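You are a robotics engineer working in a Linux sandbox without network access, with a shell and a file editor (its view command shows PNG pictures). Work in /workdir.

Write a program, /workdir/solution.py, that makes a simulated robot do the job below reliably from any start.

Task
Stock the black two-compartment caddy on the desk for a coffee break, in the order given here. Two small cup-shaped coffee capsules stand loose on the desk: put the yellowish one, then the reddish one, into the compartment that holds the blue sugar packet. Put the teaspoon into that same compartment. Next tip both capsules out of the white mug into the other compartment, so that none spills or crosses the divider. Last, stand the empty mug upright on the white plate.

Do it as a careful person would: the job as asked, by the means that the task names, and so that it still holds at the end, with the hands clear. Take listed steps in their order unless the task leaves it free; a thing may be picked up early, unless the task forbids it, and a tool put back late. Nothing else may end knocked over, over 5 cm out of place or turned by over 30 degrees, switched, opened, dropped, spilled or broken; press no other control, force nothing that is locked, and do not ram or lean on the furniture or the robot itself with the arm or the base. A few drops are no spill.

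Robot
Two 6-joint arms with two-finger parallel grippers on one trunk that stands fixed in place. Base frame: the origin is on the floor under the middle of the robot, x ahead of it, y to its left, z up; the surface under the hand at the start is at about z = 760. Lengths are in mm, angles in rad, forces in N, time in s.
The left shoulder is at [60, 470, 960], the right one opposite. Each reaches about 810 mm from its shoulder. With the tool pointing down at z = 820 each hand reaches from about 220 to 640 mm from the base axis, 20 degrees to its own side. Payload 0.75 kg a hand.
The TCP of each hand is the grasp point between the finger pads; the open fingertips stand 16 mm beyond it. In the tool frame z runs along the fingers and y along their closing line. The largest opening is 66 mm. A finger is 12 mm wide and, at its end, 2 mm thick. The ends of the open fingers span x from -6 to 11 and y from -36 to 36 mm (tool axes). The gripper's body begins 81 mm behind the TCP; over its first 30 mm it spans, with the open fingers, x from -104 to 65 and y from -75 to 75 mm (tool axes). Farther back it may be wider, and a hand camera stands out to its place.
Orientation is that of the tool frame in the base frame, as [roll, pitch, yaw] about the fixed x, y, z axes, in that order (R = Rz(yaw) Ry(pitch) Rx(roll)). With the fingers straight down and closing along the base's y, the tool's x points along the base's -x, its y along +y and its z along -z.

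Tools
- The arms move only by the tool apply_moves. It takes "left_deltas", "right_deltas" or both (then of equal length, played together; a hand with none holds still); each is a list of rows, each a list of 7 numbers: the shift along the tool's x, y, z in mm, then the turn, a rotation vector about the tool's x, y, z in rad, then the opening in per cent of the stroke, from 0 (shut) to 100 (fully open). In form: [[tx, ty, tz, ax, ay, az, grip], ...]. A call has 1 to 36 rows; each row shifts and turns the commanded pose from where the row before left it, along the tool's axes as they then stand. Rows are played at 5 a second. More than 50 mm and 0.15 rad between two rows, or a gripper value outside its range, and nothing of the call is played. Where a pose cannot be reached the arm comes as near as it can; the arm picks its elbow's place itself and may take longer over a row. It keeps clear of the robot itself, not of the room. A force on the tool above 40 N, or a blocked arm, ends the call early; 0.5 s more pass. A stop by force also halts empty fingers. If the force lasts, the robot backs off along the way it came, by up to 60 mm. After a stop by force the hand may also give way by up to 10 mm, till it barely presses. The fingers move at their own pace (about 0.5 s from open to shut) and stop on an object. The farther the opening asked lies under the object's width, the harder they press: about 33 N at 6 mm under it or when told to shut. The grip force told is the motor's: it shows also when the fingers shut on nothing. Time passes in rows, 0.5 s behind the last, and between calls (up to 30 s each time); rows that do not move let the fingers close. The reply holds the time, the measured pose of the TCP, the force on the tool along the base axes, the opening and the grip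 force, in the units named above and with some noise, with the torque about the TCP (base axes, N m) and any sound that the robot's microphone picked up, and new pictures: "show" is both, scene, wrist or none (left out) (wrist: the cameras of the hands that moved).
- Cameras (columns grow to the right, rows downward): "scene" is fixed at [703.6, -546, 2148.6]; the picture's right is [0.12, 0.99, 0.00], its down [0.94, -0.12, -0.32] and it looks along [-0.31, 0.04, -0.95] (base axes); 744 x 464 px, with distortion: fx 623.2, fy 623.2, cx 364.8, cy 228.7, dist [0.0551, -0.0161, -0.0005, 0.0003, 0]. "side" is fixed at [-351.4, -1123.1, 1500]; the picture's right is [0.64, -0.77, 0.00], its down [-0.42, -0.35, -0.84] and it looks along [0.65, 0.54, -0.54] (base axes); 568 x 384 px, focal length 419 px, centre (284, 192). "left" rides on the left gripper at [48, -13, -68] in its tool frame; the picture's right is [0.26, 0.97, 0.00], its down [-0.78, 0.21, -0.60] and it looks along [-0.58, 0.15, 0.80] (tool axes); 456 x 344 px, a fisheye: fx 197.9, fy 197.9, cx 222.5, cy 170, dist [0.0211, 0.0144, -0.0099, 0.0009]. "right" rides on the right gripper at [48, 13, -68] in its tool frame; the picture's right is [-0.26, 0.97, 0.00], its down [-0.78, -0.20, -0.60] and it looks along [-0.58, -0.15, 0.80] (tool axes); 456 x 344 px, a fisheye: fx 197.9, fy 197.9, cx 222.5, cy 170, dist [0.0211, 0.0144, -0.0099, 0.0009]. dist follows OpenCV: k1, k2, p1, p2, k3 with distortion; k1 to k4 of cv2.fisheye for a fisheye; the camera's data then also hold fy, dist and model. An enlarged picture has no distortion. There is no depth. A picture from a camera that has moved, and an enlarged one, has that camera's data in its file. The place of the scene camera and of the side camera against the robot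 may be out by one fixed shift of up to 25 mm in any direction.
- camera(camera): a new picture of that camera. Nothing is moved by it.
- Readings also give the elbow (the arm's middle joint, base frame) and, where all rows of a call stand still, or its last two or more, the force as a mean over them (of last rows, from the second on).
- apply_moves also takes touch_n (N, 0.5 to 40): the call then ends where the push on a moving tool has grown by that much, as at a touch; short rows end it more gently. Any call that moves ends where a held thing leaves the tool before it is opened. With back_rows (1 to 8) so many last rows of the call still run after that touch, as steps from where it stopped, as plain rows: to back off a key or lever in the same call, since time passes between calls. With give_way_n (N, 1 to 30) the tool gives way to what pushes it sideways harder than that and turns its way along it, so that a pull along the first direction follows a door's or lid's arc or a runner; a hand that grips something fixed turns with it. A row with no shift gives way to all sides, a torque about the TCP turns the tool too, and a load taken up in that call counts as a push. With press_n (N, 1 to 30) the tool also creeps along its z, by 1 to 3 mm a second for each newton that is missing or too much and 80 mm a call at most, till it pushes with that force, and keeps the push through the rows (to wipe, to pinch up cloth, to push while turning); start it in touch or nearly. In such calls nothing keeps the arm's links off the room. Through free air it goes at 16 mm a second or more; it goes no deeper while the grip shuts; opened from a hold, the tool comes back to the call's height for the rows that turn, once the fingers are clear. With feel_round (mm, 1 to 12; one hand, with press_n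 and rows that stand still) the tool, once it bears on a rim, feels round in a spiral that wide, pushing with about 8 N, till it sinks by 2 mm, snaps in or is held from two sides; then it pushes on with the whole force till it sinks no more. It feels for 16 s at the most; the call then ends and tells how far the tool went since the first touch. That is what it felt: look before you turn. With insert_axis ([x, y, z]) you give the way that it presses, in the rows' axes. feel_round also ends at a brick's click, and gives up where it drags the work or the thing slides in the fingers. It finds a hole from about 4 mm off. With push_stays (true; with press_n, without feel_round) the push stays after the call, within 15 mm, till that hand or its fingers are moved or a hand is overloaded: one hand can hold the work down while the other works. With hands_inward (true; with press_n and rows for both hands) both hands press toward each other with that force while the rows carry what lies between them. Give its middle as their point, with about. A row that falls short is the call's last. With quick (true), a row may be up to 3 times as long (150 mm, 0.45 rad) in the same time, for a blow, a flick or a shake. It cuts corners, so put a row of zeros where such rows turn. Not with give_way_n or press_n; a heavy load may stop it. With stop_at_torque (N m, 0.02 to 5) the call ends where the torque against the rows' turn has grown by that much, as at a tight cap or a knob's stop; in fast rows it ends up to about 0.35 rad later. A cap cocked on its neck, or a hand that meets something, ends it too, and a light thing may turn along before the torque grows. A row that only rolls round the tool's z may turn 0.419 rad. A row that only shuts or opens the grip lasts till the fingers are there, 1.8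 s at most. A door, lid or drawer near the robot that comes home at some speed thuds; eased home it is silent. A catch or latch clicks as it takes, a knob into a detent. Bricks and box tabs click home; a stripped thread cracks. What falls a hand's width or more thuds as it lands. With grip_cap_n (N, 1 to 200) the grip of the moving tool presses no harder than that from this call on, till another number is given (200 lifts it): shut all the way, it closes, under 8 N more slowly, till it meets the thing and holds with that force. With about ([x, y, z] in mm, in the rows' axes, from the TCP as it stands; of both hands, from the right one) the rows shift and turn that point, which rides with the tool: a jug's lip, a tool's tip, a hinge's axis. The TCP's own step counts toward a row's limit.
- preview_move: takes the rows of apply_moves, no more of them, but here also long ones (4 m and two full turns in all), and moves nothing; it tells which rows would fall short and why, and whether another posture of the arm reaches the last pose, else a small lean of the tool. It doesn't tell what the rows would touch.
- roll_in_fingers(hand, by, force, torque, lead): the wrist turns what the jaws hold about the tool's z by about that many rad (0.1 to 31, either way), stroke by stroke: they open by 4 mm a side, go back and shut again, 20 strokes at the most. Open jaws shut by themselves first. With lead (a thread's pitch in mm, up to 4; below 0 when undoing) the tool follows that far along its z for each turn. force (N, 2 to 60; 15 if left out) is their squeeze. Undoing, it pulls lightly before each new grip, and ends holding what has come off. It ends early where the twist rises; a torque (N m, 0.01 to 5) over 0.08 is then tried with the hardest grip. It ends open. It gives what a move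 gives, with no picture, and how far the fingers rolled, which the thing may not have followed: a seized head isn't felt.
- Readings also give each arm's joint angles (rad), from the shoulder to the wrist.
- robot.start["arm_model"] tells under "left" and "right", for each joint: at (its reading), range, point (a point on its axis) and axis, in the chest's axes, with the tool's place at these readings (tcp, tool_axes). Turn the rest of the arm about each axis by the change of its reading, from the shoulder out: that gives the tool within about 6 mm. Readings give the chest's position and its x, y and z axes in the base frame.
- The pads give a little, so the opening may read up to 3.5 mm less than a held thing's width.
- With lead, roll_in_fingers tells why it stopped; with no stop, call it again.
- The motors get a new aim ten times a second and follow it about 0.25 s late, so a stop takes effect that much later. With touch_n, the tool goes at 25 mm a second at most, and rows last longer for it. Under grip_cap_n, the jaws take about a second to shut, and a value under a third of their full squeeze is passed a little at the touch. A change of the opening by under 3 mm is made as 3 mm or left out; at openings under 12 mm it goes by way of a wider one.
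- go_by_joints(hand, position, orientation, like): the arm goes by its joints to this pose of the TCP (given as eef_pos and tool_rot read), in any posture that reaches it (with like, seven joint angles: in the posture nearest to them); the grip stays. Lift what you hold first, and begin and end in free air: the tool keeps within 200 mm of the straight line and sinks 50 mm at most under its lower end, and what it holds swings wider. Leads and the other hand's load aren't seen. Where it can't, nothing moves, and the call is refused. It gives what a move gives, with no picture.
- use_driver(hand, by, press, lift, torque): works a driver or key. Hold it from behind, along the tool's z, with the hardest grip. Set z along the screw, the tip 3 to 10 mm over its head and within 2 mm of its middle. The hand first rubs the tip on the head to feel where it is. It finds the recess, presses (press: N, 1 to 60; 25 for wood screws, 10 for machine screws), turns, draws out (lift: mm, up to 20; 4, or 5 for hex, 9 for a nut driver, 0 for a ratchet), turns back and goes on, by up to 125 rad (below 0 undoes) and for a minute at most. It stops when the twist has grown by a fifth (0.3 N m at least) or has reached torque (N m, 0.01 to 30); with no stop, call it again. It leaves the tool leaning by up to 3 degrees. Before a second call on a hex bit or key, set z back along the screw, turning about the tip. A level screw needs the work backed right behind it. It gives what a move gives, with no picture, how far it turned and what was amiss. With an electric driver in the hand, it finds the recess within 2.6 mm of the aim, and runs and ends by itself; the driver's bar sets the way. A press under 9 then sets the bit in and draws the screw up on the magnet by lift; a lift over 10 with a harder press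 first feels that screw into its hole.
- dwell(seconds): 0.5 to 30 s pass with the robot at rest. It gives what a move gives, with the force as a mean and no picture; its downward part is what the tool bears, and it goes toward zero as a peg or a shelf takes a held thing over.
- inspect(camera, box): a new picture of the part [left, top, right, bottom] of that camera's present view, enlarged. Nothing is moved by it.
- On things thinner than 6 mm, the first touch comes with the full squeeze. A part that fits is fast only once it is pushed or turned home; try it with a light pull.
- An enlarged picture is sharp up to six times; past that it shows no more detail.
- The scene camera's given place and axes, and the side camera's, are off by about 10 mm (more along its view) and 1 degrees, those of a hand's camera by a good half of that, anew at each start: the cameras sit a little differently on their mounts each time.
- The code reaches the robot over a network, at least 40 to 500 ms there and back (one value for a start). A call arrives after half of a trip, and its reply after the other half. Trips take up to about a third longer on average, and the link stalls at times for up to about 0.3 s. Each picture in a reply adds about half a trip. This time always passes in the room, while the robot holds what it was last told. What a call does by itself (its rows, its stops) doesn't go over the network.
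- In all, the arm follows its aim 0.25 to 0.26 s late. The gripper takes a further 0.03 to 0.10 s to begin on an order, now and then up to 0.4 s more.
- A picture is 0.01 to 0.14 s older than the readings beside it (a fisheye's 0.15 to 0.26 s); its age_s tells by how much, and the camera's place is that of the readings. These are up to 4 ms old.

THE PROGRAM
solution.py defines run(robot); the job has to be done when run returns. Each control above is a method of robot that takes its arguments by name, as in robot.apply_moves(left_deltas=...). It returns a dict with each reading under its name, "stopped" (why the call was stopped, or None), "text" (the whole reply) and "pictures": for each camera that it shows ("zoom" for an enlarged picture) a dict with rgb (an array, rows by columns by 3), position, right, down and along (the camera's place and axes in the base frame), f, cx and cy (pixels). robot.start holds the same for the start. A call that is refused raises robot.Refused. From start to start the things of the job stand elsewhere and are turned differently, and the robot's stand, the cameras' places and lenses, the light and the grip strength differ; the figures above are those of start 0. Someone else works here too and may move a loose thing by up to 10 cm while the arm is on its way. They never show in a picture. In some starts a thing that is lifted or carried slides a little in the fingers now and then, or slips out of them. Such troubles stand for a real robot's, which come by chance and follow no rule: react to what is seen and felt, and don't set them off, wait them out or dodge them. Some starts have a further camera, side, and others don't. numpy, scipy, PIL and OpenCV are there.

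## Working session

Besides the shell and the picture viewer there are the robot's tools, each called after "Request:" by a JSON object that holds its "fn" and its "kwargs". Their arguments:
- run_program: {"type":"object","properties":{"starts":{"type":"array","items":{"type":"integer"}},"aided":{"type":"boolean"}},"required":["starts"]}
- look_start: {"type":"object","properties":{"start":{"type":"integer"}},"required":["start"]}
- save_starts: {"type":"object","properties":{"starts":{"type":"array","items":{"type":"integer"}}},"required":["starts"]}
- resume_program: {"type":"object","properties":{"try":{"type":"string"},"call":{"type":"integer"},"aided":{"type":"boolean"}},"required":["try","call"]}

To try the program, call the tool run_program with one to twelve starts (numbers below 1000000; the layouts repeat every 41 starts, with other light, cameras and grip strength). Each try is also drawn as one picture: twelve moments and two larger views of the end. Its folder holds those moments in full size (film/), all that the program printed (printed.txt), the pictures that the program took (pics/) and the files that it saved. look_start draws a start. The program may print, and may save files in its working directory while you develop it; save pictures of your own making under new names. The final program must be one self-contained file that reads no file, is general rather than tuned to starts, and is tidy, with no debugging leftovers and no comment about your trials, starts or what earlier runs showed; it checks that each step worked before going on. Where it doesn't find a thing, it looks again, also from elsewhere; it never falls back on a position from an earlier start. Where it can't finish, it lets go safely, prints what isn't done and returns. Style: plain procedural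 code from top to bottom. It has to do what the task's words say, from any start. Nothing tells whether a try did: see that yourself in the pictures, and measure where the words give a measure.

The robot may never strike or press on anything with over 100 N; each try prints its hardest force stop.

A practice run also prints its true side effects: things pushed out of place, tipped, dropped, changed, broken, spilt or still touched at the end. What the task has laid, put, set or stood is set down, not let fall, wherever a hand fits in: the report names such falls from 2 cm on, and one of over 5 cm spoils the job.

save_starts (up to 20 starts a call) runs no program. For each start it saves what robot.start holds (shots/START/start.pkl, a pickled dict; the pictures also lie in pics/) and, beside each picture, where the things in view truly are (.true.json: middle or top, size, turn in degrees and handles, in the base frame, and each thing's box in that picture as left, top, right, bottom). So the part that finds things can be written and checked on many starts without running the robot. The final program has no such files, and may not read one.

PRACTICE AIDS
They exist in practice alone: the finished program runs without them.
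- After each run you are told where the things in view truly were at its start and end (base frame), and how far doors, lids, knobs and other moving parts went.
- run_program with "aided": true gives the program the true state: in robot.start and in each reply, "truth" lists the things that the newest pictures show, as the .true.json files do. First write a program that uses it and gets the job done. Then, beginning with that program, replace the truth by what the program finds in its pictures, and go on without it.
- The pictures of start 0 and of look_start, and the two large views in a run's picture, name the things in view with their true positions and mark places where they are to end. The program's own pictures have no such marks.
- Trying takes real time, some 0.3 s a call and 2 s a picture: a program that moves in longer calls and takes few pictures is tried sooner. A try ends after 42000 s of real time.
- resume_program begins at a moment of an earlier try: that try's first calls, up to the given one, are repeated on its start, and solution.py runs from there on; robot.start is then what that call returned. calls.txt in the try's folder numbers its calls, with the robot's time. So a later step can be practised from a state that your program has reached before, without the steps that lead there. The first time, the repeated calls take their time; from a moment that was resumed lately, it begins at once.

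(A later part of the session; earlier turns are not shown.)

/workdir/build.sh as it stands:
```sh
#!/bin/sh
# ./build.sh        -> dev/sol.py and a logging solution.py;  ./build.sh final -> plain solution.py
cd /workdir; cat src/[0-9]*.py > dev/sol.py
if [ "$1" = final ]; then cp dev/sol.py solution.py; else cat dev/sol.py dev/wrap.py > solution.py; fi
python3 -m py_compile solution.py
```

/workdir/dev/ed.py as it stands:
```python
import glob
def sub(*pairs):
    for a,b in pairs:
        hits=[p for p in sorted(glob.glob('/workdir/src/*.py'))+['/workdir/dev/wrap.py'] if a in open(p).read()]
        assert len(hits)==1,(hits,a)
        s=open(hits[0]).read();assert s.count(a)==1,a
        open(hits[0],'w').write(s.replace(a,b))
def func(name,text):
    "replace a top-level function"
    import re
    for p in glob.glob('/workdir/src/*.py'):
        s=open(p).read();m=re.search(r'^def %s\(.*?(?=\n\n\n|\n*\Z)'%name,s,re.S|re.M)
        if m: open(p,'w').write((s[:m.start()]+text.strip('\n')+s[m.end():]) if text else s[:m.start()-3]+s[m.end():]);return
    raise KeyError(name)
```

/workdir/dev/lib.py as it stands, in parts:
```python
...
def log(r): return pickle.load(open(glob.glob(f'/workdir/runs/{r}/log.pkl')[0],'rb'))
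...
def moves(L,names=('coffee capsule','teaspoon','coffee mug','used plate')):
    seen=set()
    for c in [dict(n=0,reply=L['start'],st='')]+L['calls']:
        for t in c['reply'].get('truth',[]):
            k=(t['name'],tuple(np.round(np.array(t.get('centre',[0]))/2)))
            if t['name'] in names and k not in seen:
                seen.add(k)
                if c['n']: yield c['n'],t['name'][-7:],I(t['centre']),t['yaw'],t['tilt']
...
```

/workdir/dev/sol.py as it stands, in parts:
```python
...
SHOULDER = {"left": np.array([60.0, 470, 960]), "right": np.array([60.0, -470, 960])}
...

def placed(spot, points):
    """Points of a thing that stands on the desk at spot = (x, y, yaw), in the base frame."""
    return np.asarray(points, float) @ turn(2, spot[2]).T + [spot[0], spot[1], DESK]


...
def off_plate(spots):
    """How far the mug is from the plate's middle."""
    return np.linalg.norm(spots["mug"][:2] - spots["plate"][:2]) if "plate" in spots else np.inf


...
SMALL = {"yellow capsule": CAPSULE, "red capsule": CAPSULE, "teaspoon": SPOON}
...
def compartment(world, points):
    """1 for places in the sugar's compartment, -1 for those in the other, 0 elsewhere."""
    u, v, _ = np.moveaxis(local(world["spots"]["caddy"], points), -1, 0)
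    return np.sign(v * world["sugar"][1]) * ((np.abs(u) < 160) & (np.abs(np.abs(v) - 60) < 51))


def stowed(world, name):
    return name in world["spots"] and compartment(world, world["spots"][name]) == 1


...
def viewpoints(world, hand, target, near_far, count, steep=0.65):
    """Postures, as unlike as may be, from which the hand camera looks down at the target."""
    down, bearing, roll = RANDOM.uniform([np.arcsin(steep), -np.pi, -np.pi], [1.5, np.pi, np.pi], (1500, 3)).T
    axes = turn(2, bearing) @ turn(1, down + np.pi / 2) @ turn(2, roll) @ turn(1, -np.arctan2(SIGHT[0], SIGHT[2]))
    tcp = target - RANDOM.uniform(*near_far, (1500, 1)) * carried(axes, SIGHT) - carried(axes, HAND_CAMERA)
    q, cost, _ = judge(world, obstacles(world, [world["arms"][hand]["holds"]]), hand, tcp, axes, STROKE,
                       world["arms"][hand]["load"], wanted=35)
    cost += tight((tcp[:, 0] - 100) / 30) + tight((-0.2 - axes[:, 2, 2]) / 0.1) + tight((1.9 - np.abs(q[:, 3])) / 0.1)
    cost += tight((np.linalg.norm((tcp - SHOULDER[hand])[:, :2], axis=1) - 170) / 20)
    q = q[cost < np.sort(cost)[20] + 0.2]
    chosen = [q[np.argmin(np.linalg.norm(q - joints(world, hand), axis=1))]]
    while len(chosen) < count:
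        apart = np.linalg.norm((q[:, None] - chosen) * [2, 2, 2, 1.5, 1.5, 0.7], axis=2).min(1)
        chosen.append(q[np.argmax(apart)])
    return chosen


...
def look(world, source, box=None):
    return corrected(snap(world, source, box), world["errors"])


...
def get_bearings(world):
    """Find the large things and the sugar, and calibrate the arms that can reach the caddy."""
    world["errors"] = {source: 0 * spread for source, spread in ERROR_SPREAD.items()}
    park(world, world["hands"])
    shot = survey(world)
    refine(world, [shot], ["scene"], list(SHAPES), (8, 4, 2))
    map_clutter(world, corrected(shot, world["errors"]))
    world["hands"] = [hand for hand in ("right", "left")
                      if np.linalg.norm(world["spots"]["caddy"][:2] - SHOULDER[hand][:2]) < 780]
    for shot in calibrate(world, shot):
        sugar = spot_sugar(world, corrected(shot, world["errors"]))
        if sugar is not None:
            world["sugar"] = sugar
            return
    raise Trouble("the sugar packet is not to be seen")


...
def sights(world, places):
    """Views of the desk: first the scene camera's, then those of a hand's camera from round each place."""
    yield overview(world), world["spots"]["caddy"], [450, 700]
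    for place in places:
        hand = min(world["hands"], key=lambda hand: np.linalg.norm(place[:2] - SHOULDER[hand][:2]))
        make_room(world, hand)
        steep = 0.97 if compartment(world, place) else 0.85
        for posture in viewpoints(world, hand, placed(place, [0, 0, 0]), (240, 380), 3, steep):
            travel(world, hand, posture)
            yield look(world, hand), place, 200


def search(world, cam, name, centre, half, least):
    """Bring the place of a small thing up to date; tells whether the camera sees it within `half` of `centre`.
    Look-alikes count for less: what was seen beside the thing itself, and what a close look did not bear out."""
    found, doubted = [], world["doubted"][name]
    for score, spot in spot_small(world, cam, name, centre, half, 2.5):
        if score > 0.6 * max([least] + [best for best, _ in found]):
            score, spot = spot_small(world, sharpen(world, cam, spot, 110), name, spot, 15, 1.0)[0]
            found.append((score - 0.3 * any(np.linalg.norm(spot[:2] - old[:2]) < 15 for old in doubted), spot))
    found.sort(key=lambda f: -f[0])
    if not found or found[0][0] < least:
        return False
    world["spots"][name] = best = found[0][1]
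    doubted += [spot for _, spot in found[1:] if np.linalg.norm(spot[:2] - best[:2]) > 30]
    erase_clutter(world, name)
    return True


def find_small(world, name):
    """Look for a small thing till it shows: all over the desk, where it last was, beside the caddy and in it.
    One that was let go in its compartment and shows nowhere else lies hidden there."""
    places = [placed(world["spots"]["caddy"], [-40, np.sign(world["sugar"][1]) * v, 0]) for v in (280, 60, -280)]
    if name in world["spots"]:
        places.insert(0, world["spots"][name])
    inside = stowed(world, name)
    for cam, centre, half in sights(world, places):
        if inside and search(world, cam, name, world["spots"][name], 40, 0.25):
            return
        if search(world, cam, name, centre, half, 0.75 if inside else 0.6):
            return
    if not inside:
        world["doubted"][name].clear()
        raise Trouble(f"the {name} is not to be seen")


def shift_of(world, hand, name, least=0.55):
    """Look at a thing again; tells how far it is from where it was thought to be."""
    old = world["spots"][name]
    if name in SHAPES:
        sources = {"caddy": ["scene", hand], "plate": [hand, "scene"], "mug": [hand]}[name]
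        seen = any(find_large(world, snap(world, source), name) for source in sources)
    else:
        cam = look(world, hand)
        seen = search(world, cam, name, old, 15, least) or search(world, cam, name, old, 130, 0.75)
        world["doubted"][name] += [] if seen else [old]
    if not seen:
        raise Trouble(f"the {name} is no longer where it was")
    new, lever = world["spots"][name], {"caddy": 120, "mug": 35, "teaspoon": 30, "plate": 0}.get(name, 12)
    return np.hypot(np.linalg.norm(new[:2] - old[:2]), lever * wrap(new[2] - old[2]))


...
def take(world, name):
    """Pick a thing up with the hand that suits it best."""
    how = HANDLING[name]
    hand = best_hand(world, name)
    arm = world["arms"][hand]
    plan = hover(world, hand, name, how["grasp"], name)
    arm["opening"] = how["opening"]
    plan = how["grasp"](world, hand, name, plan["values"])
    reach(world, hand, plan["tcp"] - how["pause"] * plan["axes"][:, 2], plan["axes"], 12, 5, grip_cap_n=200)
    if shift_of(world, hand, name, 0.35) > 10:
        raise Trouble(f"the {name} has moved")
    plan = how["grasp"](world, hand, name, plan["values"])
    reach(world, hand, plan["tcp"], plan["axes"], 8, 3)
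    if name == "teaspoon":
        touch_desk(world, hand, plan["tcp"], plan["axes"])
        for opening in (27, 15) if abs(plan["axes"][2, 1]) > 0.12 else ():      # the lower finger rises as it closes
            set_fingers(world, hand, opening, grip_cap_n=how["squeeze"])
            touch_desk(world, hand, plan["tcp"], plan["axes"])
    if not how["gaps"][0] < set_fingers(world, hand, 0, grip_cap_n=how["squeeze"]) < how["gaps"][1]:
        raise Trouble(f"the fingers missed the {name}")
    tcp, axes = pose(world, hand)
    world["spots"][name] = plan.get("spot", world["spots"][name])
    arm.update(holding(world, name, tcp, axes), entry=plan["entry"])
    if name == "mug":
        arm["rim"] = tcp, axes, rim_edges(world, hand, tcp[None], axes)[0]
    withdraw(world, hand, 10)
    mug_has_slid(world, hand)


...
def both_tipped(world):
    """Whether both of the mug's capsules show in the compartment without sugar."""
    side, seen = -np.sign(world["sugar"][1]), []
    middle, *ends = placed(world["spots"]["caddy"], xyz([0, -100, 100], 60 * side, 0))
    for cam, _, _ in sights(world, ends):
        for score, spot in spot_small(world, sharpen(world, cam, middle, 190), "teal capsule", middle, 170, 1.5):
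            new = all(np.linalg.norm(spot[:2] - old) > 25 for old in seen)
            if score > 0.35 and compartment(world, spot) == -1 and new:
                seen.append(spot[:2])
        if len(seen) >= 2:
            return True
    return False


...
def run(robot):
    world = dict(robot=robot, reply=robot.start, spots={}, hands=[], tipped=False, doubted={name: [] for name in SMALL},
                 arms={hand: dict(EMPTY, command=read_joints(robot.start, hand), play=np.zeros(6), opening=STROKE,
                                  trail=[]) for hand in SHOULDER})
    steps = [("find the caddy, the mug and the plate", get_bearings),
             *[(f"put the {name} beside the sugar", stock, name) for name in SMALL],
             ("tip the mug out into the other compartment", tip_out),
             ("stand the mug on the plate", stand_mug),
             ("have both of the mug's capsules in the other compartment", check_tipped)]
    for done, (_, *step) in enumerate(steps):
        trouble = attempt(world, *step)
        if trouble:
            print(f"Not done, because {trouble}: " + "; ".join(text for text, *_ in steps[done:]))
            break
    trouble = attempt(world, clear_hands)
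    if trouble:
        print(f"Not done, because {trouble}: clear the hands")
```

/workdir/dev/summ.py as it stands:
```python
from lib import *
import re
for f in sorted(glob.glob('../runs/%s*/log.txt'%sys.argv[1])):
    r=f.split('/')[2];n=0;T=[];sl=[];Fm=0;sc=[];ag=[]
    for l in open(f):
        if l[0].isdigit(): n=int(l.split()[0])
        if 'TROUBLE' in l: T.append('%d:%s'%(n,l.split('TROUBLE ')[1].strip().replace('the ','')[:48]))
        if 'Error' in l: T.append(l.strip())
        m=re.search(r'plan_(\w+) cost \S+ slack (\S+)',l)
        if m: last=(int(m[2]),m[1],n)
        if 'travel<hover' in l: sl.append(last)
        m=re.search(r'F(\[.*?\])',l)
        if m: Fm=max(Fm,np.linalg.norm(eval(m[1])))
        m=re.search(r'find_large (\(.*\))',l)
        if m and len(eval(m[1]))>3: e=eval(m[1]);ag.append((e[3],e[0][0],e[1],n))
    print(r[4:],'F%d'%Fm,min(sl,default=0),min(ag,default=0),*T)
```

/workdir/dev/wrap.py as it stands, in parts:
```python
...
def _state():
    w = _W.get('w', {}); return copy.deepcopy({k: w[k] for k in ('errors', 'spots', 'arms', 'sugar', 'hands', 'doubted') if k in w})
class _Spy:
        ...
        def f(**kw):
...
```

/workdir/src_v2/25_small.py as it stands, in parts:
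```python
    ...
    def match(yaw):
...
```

Request:
{"fn": "run_program", "kwargs": {"starts": [169,170,171,172], "aided": true}}

```text
start 169: the program ran to its end; ended at 381 s after 163 calls; force stops 0; side effects: none; picture: runs/039_start169/film.png
truly, at the start (base frame, mm): coffee capsule middle [363.0, -173.0, 773.0], turned 7.0 degrees; caddy top [438.0, -454.0, 764.0], turned -180.0 degrees; coffee capsule middle [331.0, -297.0, 773.0], turned 116.0 degrees; teaspoon middle [454.0, -133.0, 767.0], turned 114.0 degrees; coffee mug middle [282.0, -734.0, 807.0], turned -180.0 degrees; coffee capsule middle [317.0, -734.0, 780.0], turned -180.0 degrees; coffee capsule middle [283.0, -734.0, 780.0], turned -180.0 degrees; used plate middle [441.0, -832.0, 770.0], turned -180.0 degrees; sharpener crank middle [320.0, 493.0, 801.0], turned to 0.0 degrees (shut 0.0, open 360.0); shavings drawer middle [306.0, 546.0, 780.0], slid to 0.0 (shut 0.0, open 60.0); stitch selector middle [572.0, -264.0, 965.0], turned to 0.0 degrees (shut 0.0, open 70.0); blunt pencil middle [331.0, 417.0, 763.0], turned -179.0 degrees; blunt pencil middle [331.0, 392.0, 763.0], turned 180.0 degrees; winder spindle middle [646.0, -261.0, 1033.0], turned to 0.0 degrees (shut 0.0, open 360.0); handwheel middle [647.0, -333.0, 975.0], turned to -0.0 degrees (shut 0.0, open 360.0)
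truly, at the end (base frame, mm): coffee capsule middle [366.0, -467.0, 777.0], turned -163.0 degrees; caddy top [438.0, -454.0, 764.0], turned -180.0 degrees; coffee capsule middle [428.0, -469.0, 777.0], turned 139.0 degrees; teaspoon middle [376.0, -419.0, 772.0], turned 10.0 degrees; coffee mug middle [432.0, -833.0, 814.0], turned 157.0 degrees; caddy top [439.0, -571.0, 764.0], turned -180.0 degrees; coffee capsule middle [376.0, -555.0, 777.0], turned 96.0 degrees; coffee capsule middle [372.0, -605.0, 781.0], turned -96.0 degrees; used plate middle [441.0, -832.0, 770.0], turned -180.0 degrees; sharpener crank middle [320.0, 493.0, 801.0], turned to 0.0 degrees (shut 0.0, open 360.0); shavings drawer middle [306.0, 546.0, 780.0], slid to 0.0 (shut 0.0, open 60.0); blunt pencil middle [331.0, 417.0, 763.0], turned -179.0 degrees; blunt pencil middle [331.0, 392.0, 763.0], turned 180.0 degrees
truly, parts that move: sharpener crank turns from 0 (shut) to 360 (open) degrees: 0 at the start, 0 to 0 on the way, 0 at the end; shavings drawer slides from 0 (shut) to 60 (open) mm: 0 at the start, 0 to 0 on the way, 0 at the end; stitch selector turns from 0 (shut) to 70 (open) degrees: 0 at the start, 0 to 0 on the way, 0 at the end; winder spindle turns from 0 (shut) to 360 (open) degrees: 0 at the start, 0 to 0 on the way, 0 at the end; handwheel turns from 0 (shut) to 360 (open) degrees: -0 at the start, -0 to -0 on the way, -0 at the end; sewing speed dial turns from 0 (shut) to 70 (open) degrees: 0 at the start, 0 to 0 on the way, 0 at the end; sewing machine switch turns from 0 (shut) to 20 (open) degrees: -0 at the start, -0 to -0 on the way, -0 at the end; charger contact 1 slides from 0 (shut) to 4 (open) mm: -0 at the start, -0 to -0 on the way, -0 at the end

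start 170: the program ran to its end; ended at 342 s after 156 calls; force stops 0; side effects: none; picture: runs/039_start170/film.png
truly, at the start (base frame, mm): coffee capsule middle [329.0, -337.0, 773.0], turned -38.0 degrees; caddy top [422.0, -452.0, 764.0], turned 176.0 degrees; coffee capsule middle [455.0, -315.0, 773.0], turned 69.0 degrees; teaspoon middle [437.0, -122.0, 767.0], turned 135.0 degrees; coffee mug middle [245.0, -719.0, 807.0], turned 176.0 degrees; caddy top [414.0, -569.0, 764.0], turned 176.0 degrees; coffee capsule middle [280.0, -721.0, 780.0], turned 176.0 degrees; coffee capsule middle [246.0, -719.0, 780.0], turned 176.0 degrees; used plate middle [396.0, -830.0, 770.0], turned 176.0 degrees; sharpener crank middle [377.0, 501.0, 801.0], turned to 0.0 degrees (shut 0.0, open 360.0); shavings drawer middle [366.0, 556.0, 780.0], slid to 0.0 (shut 0.0, open 60.0); stitch selector middle [569.0, -273.0, 965.0], turned to 0.0 degrees (shut 0.0, open 70.0); blunt pencil middle [381.0, 424.0, 763.0], turned 177.0 degrees; blunt pencil middle [380.0, 399.0, 763.0], turned 176.0 degrees; winder spindle middle [644.0, -275.0, 1033.0], turned to 0.0 degrees (shut 0.0, open 360.0); handwheel middle [639.0, -347.0, 975.0], turned to -0.0 degrees (shut 0.0, open 360.0)
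truly, at the end (base frame, mm): coffee capsule middle [365.0, -461.0, 777.0], turned 172.0 degrees; caddy top [422.0, -452.0, 764.0], turned 176.0 degrees; coffee capsule middle [297.0, -450.0, 777.0], turned 163.0 degrees; teaspoon middle [391.0, -432.0, 771.0], turned 178.0 degrees; coffee mug middle [384.0, -830.0, 814.0], turned 168.0 degrees; caddy top [414.0, -569.0, 764.0], turned 176.0 degrees; coffee capsule middle [557.0, -574.0, 777.0], turned -114.0 degrees; coffee capsule middle [488.0, -542.0, 777.0], turned -69.0 degrees; used plate middle [396.0, -830.0, 770.0], turned 176.0 degrees; sharpener crank middle [377.0, 501.0, 801.0], turned to 0.0 degrees (shut 0.0, open 360.0); shavings drawer middle [366.0, 556.0, 780.0], slid to 0.0 (shut 0.0, open 60.0); blunt pencil middle [381.0, 424.0, 763.0], turned 177.0 degrees; blunt pencil middle [380.0, 399.0, 763.0], turned 176.0 degrees
truly, parts that move: sharpener crank turns from 0 (shut) to 360 (open) degrees: 0 at the start, 0 to 0 on the way, 0 at the end; shavings drawer slides from 0 (shut) to 60 (open) mm: 0 at the start, 0 to 0 on the way, 0 at the end; stitch selector turns from 0 (shut) to 70 (open) degrees: 0 at the start, 0 to 0 on the way, 0 at the end; winder spindle turns from 0 (shut) to 360 (open) degrees: 0 at the start, 0 to 0 on the way, 0 at the end; handwheel turns from 0 (shut) to 360 (open) degrees: -0 at the start, -0 to -0 on the way, -0 at the end; sewing speed dial turns from 0 (shut) to 70 (open) degrees: 0 at the start, 0 to 0 on the way, 0 at the end; sewing machine switch turns from 0 (shut) to 20 (open) degrees: -0 at the start, -0 to -0 on the way, -0 at the end; charger contact 1 slides from 0 (shut) to 4 (open) mm: -0 at the start, -0 to -0 on the way, -0 at the end

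start 171: the program ran to its end; ended at 180 s after 78 calls; force stops 0; side effects: none; picture: runs/039_start171/film.png
truly, at the start (base frame, mm): coffee capsule middle [325.0, -301.0, 773.0], turned -176.0 degrees; caddy top [447.0, -500.0, 764.0], turned 174.0 degrees; coffee capsule middle [424.0, -333.0, 773.0], turned 110.0 degrees; teaspoon middle [418.0, -190.0, 767.0], turned -136.0 degrees; coffee mug middle [262.0, -761.0, 807.0], turned 174.0 degrees; coffee capsule middle [297.0, -765.0, 780.0], turned 174.0 degrees; coffee capsule middle [263.0, -761.0, 780.0], turned 174.0 degrees; used plate middle [409.0, -877.0, 770.0], turned 174.0 degrees; sharpener crank middle [433.0, 454.0, 801.0], turned to 0.0 degrees (shut 0.0, open 360.0); shavings drawer middle [424.0, 509.0, 780.0], slid to 0.0 (shut 0.0, open 60.0); stitch selector middle [601.0, -326.0, 965.0], turned to 0.0 degrees (shut 0.0, open 70.0); blunt pencil middle [435.0, 377.0, 763.0], turned 175.0 degrees; blunt pencil middle [433.0, 352.0, 763.0], turned 174.0 degrees; winder spindle middle [675.0, -330.0, 1033.0], turned to 0.0 degrees (shut 0.0, open 360.0)
truly, at the end (base frame, mm): coffee capsule middle [293.0, -381.0, 773.0], turned -171.0 degrees; caddy top [447.0, -500.0, 764.0], turned 174.0 degrees; coffee capsule middle [424.0, -333.0, 773.0], turned 110.0 degrees; teaspoon middle [418.0, -190.0, 767.0], turned -136.0 degrees; coffee mug middle [262.0, -761.0, 807.0], turned 174.0 degrees; caddy top [435.0, -616.0, 764.0], turned 174.0 degrees; coffee capsule middle [297.0, -765.0, 780.0], turned 174.0 degrees; coffee capsule middle [263.0, -761.0, 780.0], turned 174.0 degrees; used plate middle [409.0, -877.0, 770.0], turned 174.0 degrees; sharpener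 crank middle [433.0, 454.0, 801.0], turned to 0.0 degrees (shut 0.0, open 360.0); shavings drawer middle [424.0, 509.0, 780.0], slid to 0.0 (shut 0.0, open 60.0); blunt pencil middle [435.0, 377.0, 763.0], turned 175.0 degrees; blunt pencil middle [433.0, 352.0, 763.0], turned 174.0 degrees
truly, parts that move: sharpener crank turns from 0 (shut) to 360 (open) degrees: 0 at the start, 0 to 0 on the way, 0 at the end; shavings drawer slides from 0 (shut) to 60 (open) mm: 0 at the start, 0 to 0 on the way, 0 at the end; stitch selector turns from 0 (shut) to 70 (open) degrees: 0 at the start, 0 to 0 on the way, 0 at the end; winder spindle turns from 0 (shut) to 360 (open) degrees: 0 at the start, 0 to 0 on the way, 0 at the end; sewing speed dial turns from 0 (shut) to 70 (open) degrees: 0 at the start, 0 to 0 on the way, 0 at the end; sewing machine switch turns from 0 (shut) to 20 (open) degrees: -0 at the start, -0 to -0 on the way, -0 at the end; handwheel turns from 0 (shut) to 360 (open) degrees: -0 at the start, -0 to -0 on the way, -0 at the end; letter scale tare button slides from 0 (shut) to 2 (open) mm: -0 at the start, -0 to -0 on the way, -0 at the end
Not done, because the yellow capsule is no longer where it was: put the yellow capsule beside the sugar; put the red capsule beside the sugar; put the teaspoon beside the sugar; tip the mug out into the other compartment; stand the mug on the plate; have both of the mug's capsules in the other compartment

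start 172: the program ran to its end; ended at 429 s after 159 calls; force stops 1, the hardest at 40 N; side effects: none; picture: runs/039_start172/film.png
truly, at the start (base frame, mm): coffee capsule middle [597.0, -608.0, 773.0], turned 62.0 degrees; caddy top [418.0, -769.0, 764.0], turned 132.0 degrees; coffee capsule middle [517.0, -610.0, 773.0], turned 110.0 degrees; teaspoon middle [439.0, -508.0, 767.0], turned 29.0 degrees; coffee mug middle [105.0, -839.0, 807.0], turned 132.0 degrees; caddy top [331.0, -848.0, 764.0], turned 132.0 degrees; coffee capsule middle [129.0, -865.0, 780.0], turned 132.0 degrees; coffee capsule middle [106.0, -840.0, 780.0], turned 132.0 degrees; used plate middle [166.0, -1033.0, 770.0], turned -54.0 degrees
truly, at the end (base frame, mm): coffee capsule middle [377.0, -748.0, 777.0], turned 91.0 degrees; caddy top [420.0, -771.0, 764.0], turned 132.0 degrees; coffee capsule middle [330.0, -697.0, 777.0], turned -147.0 degrees; teaspoon middle [377.0, -701.0, 771.0], turned -50.0 degrees; coffee mug middle [171.0, -1022.0, 814.0], turned 69.0 degrees; caddy top [333.0, -849.0, 764.0], turned 132.0 degrees; coffee capsule middle [398.0, -963.0, 777.0], turned -139.0 degrees; coffee capsule middle [427.0, -899.0, 777.0], turned 63.0 degrees; used plate middle [166.0, -1034.0, 770.0], turned -54.0 degrees
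truly, parts that move: stitch selector turns from 0 (shut) to 70 (open) degrees: 0 at the start, 0 to 0 on the way, 0 at the end; sewing speed dial turns from 0 (shut) to 70 (open) degrees: 0 at the start, 0 to 0 on the way, 0 at the end; sewing machine switch turns from 0 (shut) to 20 (open) degrees: -0 at the start, -0 to -0 on the way, -0 at the end; handwheel turns from 0 (shut) to 360 (open) degrees: -0 at the start, -0 to -0 on the way, -0 at the end; letter scale tare button slides from 0 (shut) to 2 (open) mm: -0 at the start, -0 to -0 on the way, -0 at the end; winder spindle turns from 0 (shut) to 360 (open) degrees: 0 at the start, 0 to 0 on the way, 0 at the end; charger contact 1 slides from 0 (shut) to 4 (open) mm: -0 at the start, -0 to -0 on the way, -0 at the end; bobbin cover slides from 0 (shut) to 28 (open) mm: 0 at the start, 0 to 0 on the way, 0 at the end
```

```bash
cd /workdir/dev && python3 summ.py '039_*'; python3 - <<'E'
from lib import *
for s in (169,170,171,172):
    L=log(f'039_start{s}');print(s,[(m[0],m[2],m[4]) for m in moves(L,('coffee capsule',)) if m[2][2]<790][:12])
E
sed -n '/^22 /,$p' ../runs/039_start171/log.txt | grep -v find_large | cut -c1-170 | head -110
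```

```text
169 [(31, [362, -175, 774], 0), (35, [369, -178, 782], 88), (36, [365, -178, 773], 102), (46, [366, -177, 773], 102), (52, [366, -467, 778], 105), (53, [366, -468, 777], 102), (69, [334, -308, 781], 88), (70, [330, -306, 773], 102), (82, [330, -305, 773], 102), (88, [424, -468, 780], 102), (89, [428, -469, 777], 102), (132, [323, -739, 782], 3)]
170 [(31, [329, -337, 774], 0), (35, [333, -333, 785], 89), (36, [334, -330, 773], 102), (46, [333, -330, 773], 102), (52, [361, -462, 780], 93), (53, [366, -461, 777], 102), (54, [365, -462, 777], 102), (65, [455, -315, 774], 0), (69, [451, -324, 782], 88), (70, [451, -319, 773], 102), (80, [449, -321, 773], 102), (86, [299, -452, 784], 92)]
171 [(26, [319, -317, 774], 1), (27, [308, -343, 773], 0), (28, [293, -381, 773], 0)]
172 [(30, [595, -608, 774], 0), (35, [611, -608, 773], 102), (52, [374, -745, 781], 106), (53, [374, -746, 777], 102), (65, [518, -610, 774], 0), (77, [342, -693, 787], 47), (78, [328, -696, 777], 0), (108, [376, -747, 778], 103), (108, [330, -697, 778], 1), (109, [377, -747, 777], 102), (109, [331, -697, 777], 0), (120, [330, -697, 777], 0)]
22 calibrate<get_bearings
    calibrate [(array([ 0.28, -0.24,  0.41, -0.22,  1.46, -0.7 ]), array([ 2.42,  3.1 , -3.5 ]), array([-0.27, -0.09, -0.01])), 0.96, 0.68, 0.99, 1.0, 0.93, 0.84, 1.0, 0.
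23 travel<park r t56 rows24 at[-376, -203, 380] gap66.1/0N F[1, 10, -11]
24 survey<overview
    spot_small yel s 2.5 [(0.96, -141, 247), (0.45, 107, -569), (0.42, 108, -600), (0.41, 215, 156)]
25 sharpen<search
    spot_small yel s 1.0 [(0.9, -142, 251)]
26 travel<hover r t64 rows24 at[-181, 275, 93] gap66.1/0N F[1, 3, 7]
    mug_has_slid 
27 shift_of<hover
    spot_small yel r 2.5 [(0.89, -144, 245)]
    spot_small yel r 1.0 [(0.94, -143, 244)]
28 reach<take r t67 rows5 at[-166, 254, 59] gap54.0/0N F[0, 4, 7]
29 shift_of<take
    spot_small yel r 2.5 []
    spot_small yel r 2.5 [(0.3, -153, 148)]
    TROUBLE the yellow capsule is no longer where it was
30 withdraw<travel r t69 rows4 at[-181, 273, 91] gap54.0/0N F[1, -1, -11]
31 travel<park r t74 rows24 at[-368, -204, 379] gap66.1/0N F[1, 10, -10]
32 survey<overview
    spot_small yel s 2.5 [(0.93, -165, 164), (0.44, 107, -569), (0.41, 215, 156), (0.41, 108, -602)]
33 sharpen<search
    spot_small yel s 1.0 [(0.88, -165, 168)]
34 travel<hover r t83 rows24 at[-161, 214, 90] gap66.1/0N F[1, 3, 6]
    mug_has_slid 
35 shift_of<hover
    spot_small yel r 2.5 [(0.42, -167, 163)]
    spot_small yel r 1.0 [(0.36, -165, 164)]
    spot_small yel r 2.5 [(0.39, -167, 163)]
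    TROUBLE the yellow capsule is no longer where it was
36 travel<park r t90 rows24 at[-370, -205, 375] gap66.1/0N F[2, 10, -7]
37 survey<overview
    spot_small yel s 2.5 [(0.93, -165, 164), (0.45, 107, -569), (0.41, 215, 156), (0.41, 108, -600)]
38 sharpen<search
    spot_small yel s 1.0 [(0.87, -165, 168)]
39 sharpen<search
    spot_small yel s 1.0 [(0.37, 111, -563), (0.32, 112, -584)]
40 sharpen<search
    spot_small yel s 1.0 [(0.42, 214, 160)]
41 sharpen<search
    spot_small yel s 1.0 [(0.35, 97, -589)]
42 travel<sights r t98 rows16 at[-201, 166, 278] gap66.1/0N F[1, 0, 5]
43 sights<find_small
    spot_small yel r 2.5 [(0.97, -164, 160)]
44 sharpen<search
    spot_small yel r 1.0 [(0.99, -163, 161)]
45 travel<hover r t102 rows16 at[-164, 207, 85] gap66.1/0N F[2, 1, 6]
    mug_has_slid 
46 shift_of<hover
    spot_small yel r 2.5 [(0.45, -166, 164)]
    spot_small yel r 1.0 [(0.39, -167, 163)]
    spot_small yel r 2.5 [(0.36, -166, 164)]
    TROUBLE the yellow capsule is no longer where it was
47 travel<park r t110 rows25 at[-367, -202, 374] gap66.1/0N F[2, 11, -10]
48 survey<overview
    spot_small yel s 2.5 [(0.92, -165, 164), (0.45, 107, -569), (0.41, 212, 155), (0.41, 108, -600)]
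49 sharpen<search
    spot_small yel s 1.0 [(0.88, -165, 168)]
50 sharpen<search
    spot_small yel s 1.0 [(0.36, 111, -563), (0.31, 112, -584)]
51 sharpen<search
    spot_small yel s 1.0 [(0.42, 212, 158)]
52 sharpen<search
    spot_small yel s 1.0 [(0.35, 97, -589)]
53 travel<sights r t118 rows16 at[-158, 163, 251] gap66.1/0N F[1, 0, 4]
54 sights<find_small
    spot_small yel r 2.5 [(0.98, -166, 161)]
55 sharpen<search
    spot_small yel r 1.0 [(0.89, -164, 161)]
56 travel<sights r t127 rows36 at[-206, 279, 250] gap66.1/0N F[4, 13, 3]
57 travel<sights r t127 rows1 at[-206, 279, 251] gap66.1/0N F[3, 12, 3]
58 sights<find_small
    spot_small yel r 2.5 [(0.94, -166, 164)]
59 sharpen<search
    spot_small yel r 1.0 [(0.93, -167, 163)]
60 travel<hover r t137 rows36 at[-165, 214, 105] gap66.1/0N F[-8, -9, 1]
61 travel<hover r t139 rows7 at[-167, 202, 82] gap66.1/0N F[-9, -9, 2]
    mug_has_slid 
62 shift_of<hover
    spot_small yel r 2.5 [(0.37, -167, 163)]
    spot_small yel r 1.0 [(0.36, -167, 162)]
    spot_small yel r 2.5 [(0.33, -167, 163)]
    TROUBLE the yellow capsule is no longer where it was
63 travel<park r t145 rows23 at[-370, -205, 378] gap66.1/0N F[2, 10, -9]
64 survey<overview
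    spot_small yel s 2.5 [(0.94, -165, 164), (0.45, 107, -569), (0.42, 108, -600), (0.41, 215, 156)]
65 sharpen<search
    spot_small yel s 1.0 [(0.87, -165, 168)]
66 sharpen<search
    spot_small yel s 1.0 [(0.37, 110, -563), (0.31, 112, -584)]
67 sharpen<search
    spot_small yel s 1.0 [(0.35, 97, -589)]
68 sharpen<search
    spot_small yel s 1.0 [(0.42, 214, 160)]
69 travel<sights r t153 rows17 at[-166, 169, 214] gap66.1/0N F[-10, -2, 3]
70 sights<find_small
    spot_small yel r 2.5 [(0.96, -164, 160)]
71 sharpen<search
    spot_small yel r 1.0 [(0.88, -163, 162)]
72 travel<sights r t162 rows34 at[-205, 289, 199] gap66.1/0N F[4, 14, -1]
73 sights<find_small
    spot_small yel r 2.5 [(0.93, -167, 165)]
74 sharpen<search
    spot_small yel r 1.0 [(0.92, -168, 164)]
75 travel<hover r t171 rows36 at[-166, 215, 101] gap66.1/0N F[-8, -9, 1]
76 travel<hover r t173 rows8 at[-168, 203, 82] gap66.1/0N F[-9, -10, 2]
    mug_has_slid 
77 shift_of<hover
    spot_small yel r 2.5 [(0.32, -168, 161)]
    spot_small yel r 2.5 [(0.28, -168, 161)]Traceback (most recent call last):
  File "/workdir/dev/summ.py", line 11, in <module>
    if 'travel<hover' in l: sl.append(last)
                                      ^^^^
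NameError: name 'last' is not defined. Did you mean: 'list'?
```

```bash
cd /workdir/dev && cat v1.py | head -20; python3 v1.py 039_start171 2 456 35 62 43 77 >/dev/null; grep -h -B6 -A3 'STOP\|TROUBLE' ../runs/039_start172/log.txt | cut -c1-170 | head -70
```

```text
from lib import *
L=log(sys.argv[1]);sh=shots(L)
ns=[int(a) for a in sys.argv[4:]]
sheet([sh[n][0]['rgb'] for n in ns],int(sys.argv[2]),int(sys.argv[3]))
for m in moves(L): print(m)
31 set_fingers<take r t78 rows4 at[3, 297, 23] gap29.3/10N F[-7, 1, 5]
32 withdraw<take r t81 rows11 at[-34, 331, 88] gap29.3/10N F[3, -2, -9]
    mug_has_slid 
33 travel<take r t88 rows28 at[7, 311, 92] gap29.3/10N F[5, 0, 4]
34 reach<take r t90 rows10 at[7, 309, 29] gap29.3/10N F[-18, 0, 9]
35 set_fingers<take r t92 rows4 at[7, 310, 30] gap66.1/0N F[-17, 0, 9]
    TROUBLE laid on its side for practice
36 withdraw<travel r t94 rows6 at[6, 308, 82] gap66.1/0N F[7, 0, -8]
37 travel<park r t103 rows34 at[-408, -242, 381] gap66.1/0N F[7, 7, -8]
38 survey<overview
--
65 set_fingers<take r t174 rows4 at[-48, 239, 25] gap29.3/10N F[-10, 2, 5]
66 set_fingers<take r t175 rows4 at[-48, 239, 25] gap29.3/10N F[-10, 2, 4]
67 withdraw<take r t178 rows10 at[-92, 262, 90] gap29.3/10N F[14, -1, -8]
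    mug_has_slid 
68 travel<take r t185 rows28 at[-47, 240, 91] gap29.3/10N F[1, 2, 6]
69 reach<take r t188 rows10 at[-44, 239, 36] gap29.3/10N F[-17, 1, 25]
    TROUBLE something is in the hand's way
70 withdraw<travel r t190 rows6 at[-49, 236, 75] gap29.3/10N F[14, -2, -12]
71 travel<park r t199 rows36 at[-405, -241, 378] gap29.3/10N F[6, 8, -9]
72 travel<park r t200 rows1 at[-406, -242, 378] gap29.3/10N F[8, 8, -10]
--
    spot_small tea r 1.0 [(0.96, -173, 257)]
    plan_spoon_grasp cost 0.06 slack 34 [-175, 245, 22] [ -0.98   0.01  -0.24   0.01 -13.87]
87 reach<take r t244 rows5 at[-176, 235, 58] gap40.0/0N F[-12, 2, 4]
88 shift_of<take
    spot_small tea r 2.5 []
    spot_small tea r 2.5 [(0.38, -88, 252), (0.37, -96, 186)]
    TROUBLE the teaspoon is no longer where it was
89 withdraw<travel r t247 rows4 at[-176, 228, 96] gap40.0/0N F[14, -3, -7]
90 travel<park r t254 rows26 at[-408, -243, 378] gap66.1/0N F[7, 8, -9]
91 survey<overview
--
105 travel<hover r t294 rows18 at[-73, 77, 172] gap5.5/26N F[15, -10, -1]
    mug_has_slid 
106 <genexpr><shift_of
    find_large ('scene', 'caddy', True, 0.93, [0, 0], -49)
107 reach<set_down r t298 rows9 at[-72, 79, 59] gap5.5/26N F[2, -3, 6]
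108 set_down<stock r t300 rows7 at[-66, 83, 48] gap5.5/27N F[-10, 7, 36]
    TROUBLE the teaspoon doesn't come down
109 withdraw<travel r t301 rows12 at[-65, 82, 49] gap5.5/26N F[6, -4, 6] STOP stopped in row 2 (right hand): the force on the tool passed its limit at 40 N (the readings 
110 withdraw<travel
    TROUBLE the arm was stopped
111 withdraw<travel r t308 rows12 at[-76, 78, 165] gap5.5/26N F[1, 0, -10]
112 travel<park r t316 rows36 at[-366, -226, 382] gap5.5/26N F[-5, -10, 9]
113 travel<park r t318 rows3 at[-408, -243, 379] gap5.5/26N F[2, 1, 4]
```

View /workdir/pics/t.png

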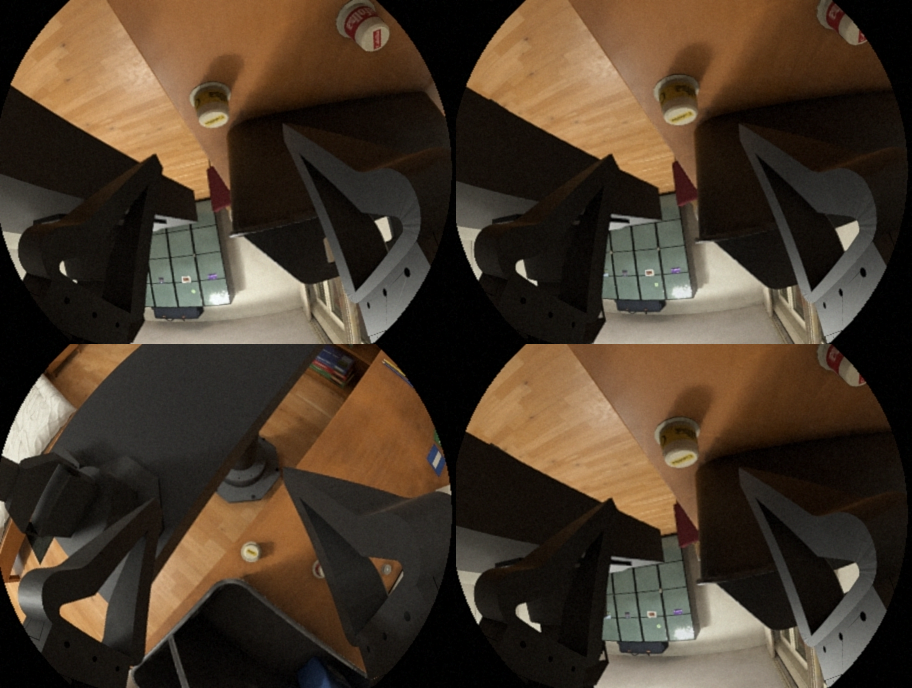

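```bash
cd /workdir/dev && python3 - <<'E'
from ed import *
sub(('''            found.append((score - 0.3 * any(np.linalg.norm(spot[:2] - old[:2]) < 15 for old in doubted), spot))
    found.sort(key=lambda f: -f[0])
    if not found or found[0][0] < least:
        return False
    world["spots"][name] = best = found[0][1]
    doubted += [spot for _, spot in found[1:] if np.linalg.norm(spot[:2] - best[:2]) > 30]
''','''            found.append((score - 0.3 * any(apart(spot, old) < 15 for old in doubted), score, spot))
    rank, score, best = max(found, key=lambda f: f[0], default=(0, 0, None))
    if rank < least:
        return False
    world["spots"][name] = best
    world["evidence"][name] += score
    world["doubted"][name] = [spot for spot in doubted + [spot for *_, spot in found] if apart(spot, best) > 30]
'''),
('[best for best, _ in found]','[rank for rank, *_ in found]'),
('''    inside = stowed(world, name)
    for cam''','''    inside, world["evidence"][name] = stowed(world, name), 0
    for cam'''),
('''def shift_of(world, hand, name, least=0.55):
    """Look at a thing again; tells how far it is from where it was thought to be."""''',
'''def shift_of(world, hand, name):
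    """Look at a thing again; tells how far it is from where it was thought to be.
    The more clearly a small thing has shown before, the poorer a view of it will do."""'''),
('''        cam = look(world, hand)
        seen = search''','''        cam, least = look(world, hand), max(1.15 - world["evidence"][name], 0.3)
        seen = search'''),
('shift_of(world, hand, name, 0.35)','shift_of(world, hand, name)'),
('''tipped=False, doubted={name: [] for name in SMALL},
''','''tipped=False,
                 doubted={name: [] for name in SMALL}, evidence={},
'''),
('''def placed(spot, points):''','''def apart(a, b):
    """The level distance between two places."""
    return np.hypot(a[0] - b[0], a[1] - b[1])


def placed(spot, points):'''),
('np.linalg.norm(spots["mug"][:2] - spots["plate"][:2])','apart(spots["mug"], spots["plate"])'),
('''for hand in ("right", "left")
                      if np.linalg.norm(world["spots"]["caddy"][:2] - SHOULDER[hand][:2]) < 780]''','''for hand in ("right", "left") if apart(world["spots"]["caddy"], SHOULDER[hand]) < 780]'''),
('np.linalg.norm(place[:2] - SHOULDER[hand][:2])','apart(place, SHOULDER[hand])'),
('np.hypot(np.linalg.norm(new[:2] - old[:2]),','np.hypot(apart(new, old),'),
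('''            new = all(np.linalg.norm(spot[:2] - old) > 25 for old in seen)
            if score > 0.35 and compartment(world, spot) == -1 and new:
                seen.append(spot[:2])''','''            if score > 0.35 and compartment(world, spot) == -1 and all(apart(spot, old) > 25 for old in seen):
                seen.append(spot)'''),
('''        apart = np.linalg.norm((q[:, None] - chosen) * [2, 2, 2, 1.5, 1.5, 0.7], axis=2).min(1)
        chosen.append(q[np.argmax(apart)])''','''        unlike = np.linalg.norm((q[:, None] - chosen) * [2, 2, 2, 1.5, 1.5, 0.7], axis=2).min(1)
        chosen.append(q[np.argmax(unlike)])'''),
("'hands', 'doubted')","'hands', 'doubted', 'evidence')"))
E
cd .. && ./build.sh; grep -n apart dev/sol.py | wc -l;  sed -n '/^97 /,/^124 /p' runs/039_start172/log.txt | grep -v 'find_large\|mug_has' | cut -c1-200; grep 'calibrate \[' runs/039_start172/log.txt | cut -c1-260
```

```text
8
97 shift_of<take
    spot_small tea r 2.5 [(0.85, -89, 250)]
    spot_small tea r 1.0 [(0.91, -88, 250)]
    plan_spoon_grasp cost 0.10 slack 34 [-89, 239, 21] [ -0.68  -0.03  -0.08  -0.   -13.16]
98 reach<take r t278 rows6 at[-88, 239, 20] gap40.0/0N F[3, -1, 6]
99 lower<touch_desk r t279 rows3 at[-89, 240, 18] gap40.0/0N F[-9, 2, 10]
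100 lower<touch_desk r t280 rows2 at[-88, 240, 18] gap39.7/0N F[-12, 3, 14]
101 lower<touch_desk r t282 rows2 at[-89, 240, 18] gap39.7/0N F[9, -2, -2]
102 set_fingers<take r t284 rows4 at[-90, 238, 18] gap5.5/26N F[-1, 0, 0]
103 set_fingers<take r t285 rows4 at[-90, 238, 18] gap5.5/26N F[-1, 1, 0]
104 withdraw<take r t288 rows10 at[-90, 236, 90] gap5.5/26N F[0, 1, -10]
    plan_spoon_release cost 3.25 slack 1 [-74, 78, 28] [-73.7   77.8    0.96   0.    -0.01  -0.09   1.38]
105 travel<hover r t294 rows18 at[-73, 77, 172] gap5.5/26N F[15, -10, -1]
106 <genexpr><shift_of
107 reach<set_down r t298 rows9 at[-72, 79, 59] gap5.5/26N F[2, -3, 6]
108 set_down<stock r t300 rows7 at[-66, 83, 48] gap5.5/27N F[-10, 7, 36]
    TROUBLE the teaspoon doesn't come down
109 withdraw<travel r t301 rows12 at[-65, 82, 49] gap5.5/26N F[6, -4, 6] STOP stopped in row 2 (right hand): the force on the tool passed its limit at 40 N (the readings are from after the stop); the 
110 withdraw<travel
    TROUBLE the arm was stopped
111 withdraw<travel r t308 rows12 at[-76, 78, 165] gap5.5/26N F[1, 0, -10]
112 travel<park r t316 rows36 at[-366, -226, 382] gap5.5/26N F[-5, -10, 9]
113 travel<park r t318 rows3 at[-408, -243, 379] gap5.5/26N F[2, 1, 4]
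114 survey<overview
    plan_spoon_release cost 3.42 slack 4 [-85, 79, 44] [-84.54  79.34  -0.35  -0.     0.03  -0.05  16.03]
115 travel<hover r t326 rows24 at[-82, 89, 193] gap5.5/26N F[1, 0, 6]
116 <genexpr><shift_of
117 reach<set_down r t329 rows9 at[-82, 79, 72] gap5.5/26N F[2, 0, 6]
118 set_down<stock r t331 rows7 at[-83, 80, 47] gap5.5/26N F[-1, 0, 16]
119 set_fingers<set_down r t333 rows4 at[-83, 79, 47] gap21.5/0N F[-1, 1, 15]
120 withdraw<set_down r t337 rows12 at[-84, 87, 183] gap21.5/0N F[0, -2, -9]
121 stock
    spot_small tea r 2.5 [(0.43, -31, 83), (0.41, -79, 63), (0.4, -109, 86)]
122 sharpen<search
    spot_small tea r 1.0 [(0.4, -34, 85)]
123 sharpen<search
    spot_small tea r 1.0 [(0.43, -84, 50)]
124 sharpen<search
    calibrate [(array([-0.22, -0.4 ,  0.31, -1.43,  1.79, -1.91]), array([-7.96, -0.45, 12.11]), array([ 0.05,  0.27, -0.04])), 0.91, 0.71, 0.86, 0.85, 0.99, 0.72, 0.59, 0.99, 0.99, 1.0, 1.0]
```

```bash
cd /workdir/dev && cat downs.py; python3 - <<'E'
import glob,re
for f in sorted(glob.glob('/workdir/runs/0[23][0-9]_*/log.txt'))[-75:]:
    L=open(f).read().split('\n');p=None
    for i,l in enumerate(L):
        if 'plan_' in l: p=l
        if re.match(r'\d+ set_down<stock',l) and p and 'spoon_release' in p:
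            v=re.findall(r'\[([^\]]*)\]',p);vals=v[1].split()
            print(f[14:26],p.split()[2],p.split()[4],v[0],'flip',int(float(vals[2])>0),' '.join(vals[3:]),'->',*re.findall(r'\[([^\]]*)\]',l))
E
```

```text
from lib import *
for d in sorted(glob.glob('/workdir/runs/%s*/log.pkl'%sys.argv[1])):
    r=d.split('/')[-2];L=log(r);o=r[1:3]+' '+r[9:]
    for c,b,d in zip(L['calls'][1:],L['calls'],L['calls'][2:]):
        for h,a in c['state']['arms'].items():
            if a['holds'] and c['st'][0]=='set_down' and c['k']=='apply_moves' and 'truth' in c['reply']:
                p=S.forward(h,S.read_joints(c['reply'],h)+c['state']['errors'][h][:6])[0]
                g=lambda c:min([t for t in c['reply']['truth'] if a['holds'][-3:] in t['name'][-3:]],key=lambda t:np.linalg.norm(t['centre']-p),default=None)
                if g(c) and g(d): o+=' | %s z%d fall%d F%d'%(a['holds'][0],p[2]-760,g(c)['centre'][2]-g(d)['centre'][2],c['reply'][h+'_wrist_force'][2]-b['reply'][h+'_wrist_force'][2])
    print(o)
028_start100 3.95 4 -73, 79, 44 flip 0 0. 0.01 -0.05 2.88 -> -71, 80, 45 4, -2, 11
028_start115 3.03 4 -65, 79, 45 flip 0 0. 0.05 -0.05 4.55 -> -64, 79, 46 -3, 0, 16
028_start125 2.89 4 -74, 79, 44 flip 0 -0. 0.03 -0.05 3.03 -> -71, 79, 46 -5, 2, 21
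028_start65/ 3.10 4 -18, 80, 46 flip 0 0.01 -0.12 -0.05 1.3 -> -17, 79, 46 -2, 0, 17
028_start90/ 3.07 4 -77, 79, 45 flip 1 -0. -0.07 -0.05 4.71 -> -75, 81, 47 -4, 1, 17
028_start92/ 2.91 4 -76, 79, 45 flip 1 0. -0.05 -0.05 2.6 -> -76, 80, 48 6, -10, 16
029_start123 3.25 4 -96, 78, 46 flip 0 -0.01 0.06 -0.07 8.75 -> -94, 78, 47 -2, -1, 22
029_start130 3.19 4 -15, 80, 47 flip 0 -0. -0.15 -0.04 5.06 -> -14, 80, 46 -2, 0, 17
029_start134 2.80 5 -78, 76, 52 flip 0 0. -0.19 -0.11 0.04 -> -78, 76, 54 -5, 0, 12
029_start136 3.25 4 -75, 80, 45 flip 1 -0. -0.08 -0.05 7.25 -> -74, 83, 48 -3, -1, 27
029_start142 3.39 4 -35, 79, 44 flip 1 -0. -0.03 -0.05 15.94 -> -33, 82, 47 4, -3, 16
029_start145 3.08 7 -83, 56, 63 flip 1 0.69 0.28 -0.17 0. -> -83, 55, 61 0, 0, 8
029_start146 3.00 4 -95, 80, 46 flip 1 -0. 0.13 -0.04 0.06 -> -96, 79, 47 0, 0, 15
034_start135 3.31 7 -98, 69, 56 flip 0 0. 0.03 -0.2 0. -> -96, 68, 55 0, 0, 9
036_start138 2.74 4 -17, 79, 45 flip 0 0. -0.06 -0.05 0.05 -> -15, 80, 48 -4, -1, 23
036_start148 3.04 4 -51, 79, 43 flip 0 0. 0. -0.05 12.68 -> -49, 79, 49 -5, 1, 16
036_start150 3.41 8 -102, 51, 61 flip 1 -0.7 -0.43 -0. 0.11 -> -103, 50, 61 4, -5, 6
036_start151 2.86 4 -62, 79, 44 flip 0 -0. 0.02 -0.05 3.82 -> -59, 80, 47 -7, -4, 25
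036_start152 2.83 4 -53, 79, 44 flip 0 -0. 0. -0.06 4.3 -> -51, 80, 49 -1, -2, 26
036_start153 3.59 4 -64, 80, 50 flip 0 0.02 -0.23 -0.05 9.27 -> -64, 80, 51 1, 0, 6
036_start157 3.17 4 -71, 79, 46 flip 0 0. -0.11 -0.05 2.69 -> -70, 78, 47 7, -10, 14
036_start159 3.01 4 -16, 79, 46 flip 0 0. -0.13 -0.05 1.32 -> -14, 80, 48 -6, 0, 18
036_start160 2.84 7 -48, 71, 52 flip 1 -0. -0. -0.17 0.03 -> -48, 74, 53 2, -2, 8
036_start161 3.15 4 -100, 80, 45 flip 1 -0. 0.08 -0.05 3.26 -> -101, 79, 46 -8, 10, 7
036_start162 2.97 4 -72, 79, 44 flip 1 0. -0.04 -0.05 2.32 -> -71, 81, 46 1, -2, 11
036_start163 3.61 4 -83, 79, 49 flip 1 0.01 -0.17 -0.06 10.48 -> -81, 79, 49 2, -9, 12
037_start163 3.50 6 -44, 56, 62 flip 0 -0.68 -0.5 -0.01 1.78 -> -42, 57, 62 2, -3, 6
037_start164 3.50 6 -34, 59, 57 flip 1 0.67 0.36 -0.07 1.25 -> -32, 59, 57 4, 1, 12
037_start165 3.57 4 -86, 79, 43 flip 0 0. 0. -0.05 3.45 -> -85, 81, 47 2, -2, 13
037_start166 3.04 4 -9, 80, 46 flip 0 0.01 -0.11 -0.05 2. -> -10, 80, 48 -3, 0, 16
037_start167 3.30 4 -68, 79, 44 flip 1 0. -0.03 -0.05 9.33 -> -67, 80, 45 3, -4, 12
037_start168 2.71 5 -38, 75, 48 flip 0 -0. -0.04 -0.11 0.01 -> -39, 76, 51 1, -1, 12
038_start169 3.43 5 -48, 77, 46 flip 0 0. -0.03 -0.08 17.08 -> -47, 79, 48 4, 2, 23
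038_start170 3.40 4 -66, 79, 45 flip 1 -0. -0.06 -0.05 12.35 -> -65, 81, 47 5, 1, 20
038_start171 3.11 4 -30, 80, 45 flip 0 0. -0.09 -0.05 6.51 -> -29, 81, 47 -2, 2, 19
039_start169 3.34 4 -59, 78, 44 flip 0 -0. -0. -0.06 14.93 -> -57, 81, 47 -1, 0, 30
039_start170 3.56 4 -29, 79, 46 flip 1 0.01 -0.08 -0.06 13.57 -> -28, 79, 48 -4, -3, 21
039_start172 3.25 1 -74, 78, 28 flip 1 0. -0.01 -0.09 1.38 -> -66, 83, 48 -10, 7, 36
039_start172 3.42 4 -85, 79, 44 flip 0 -0. 0.03 -0.05 16.03 -> -83, 80, 47 -1, 0, 16
```

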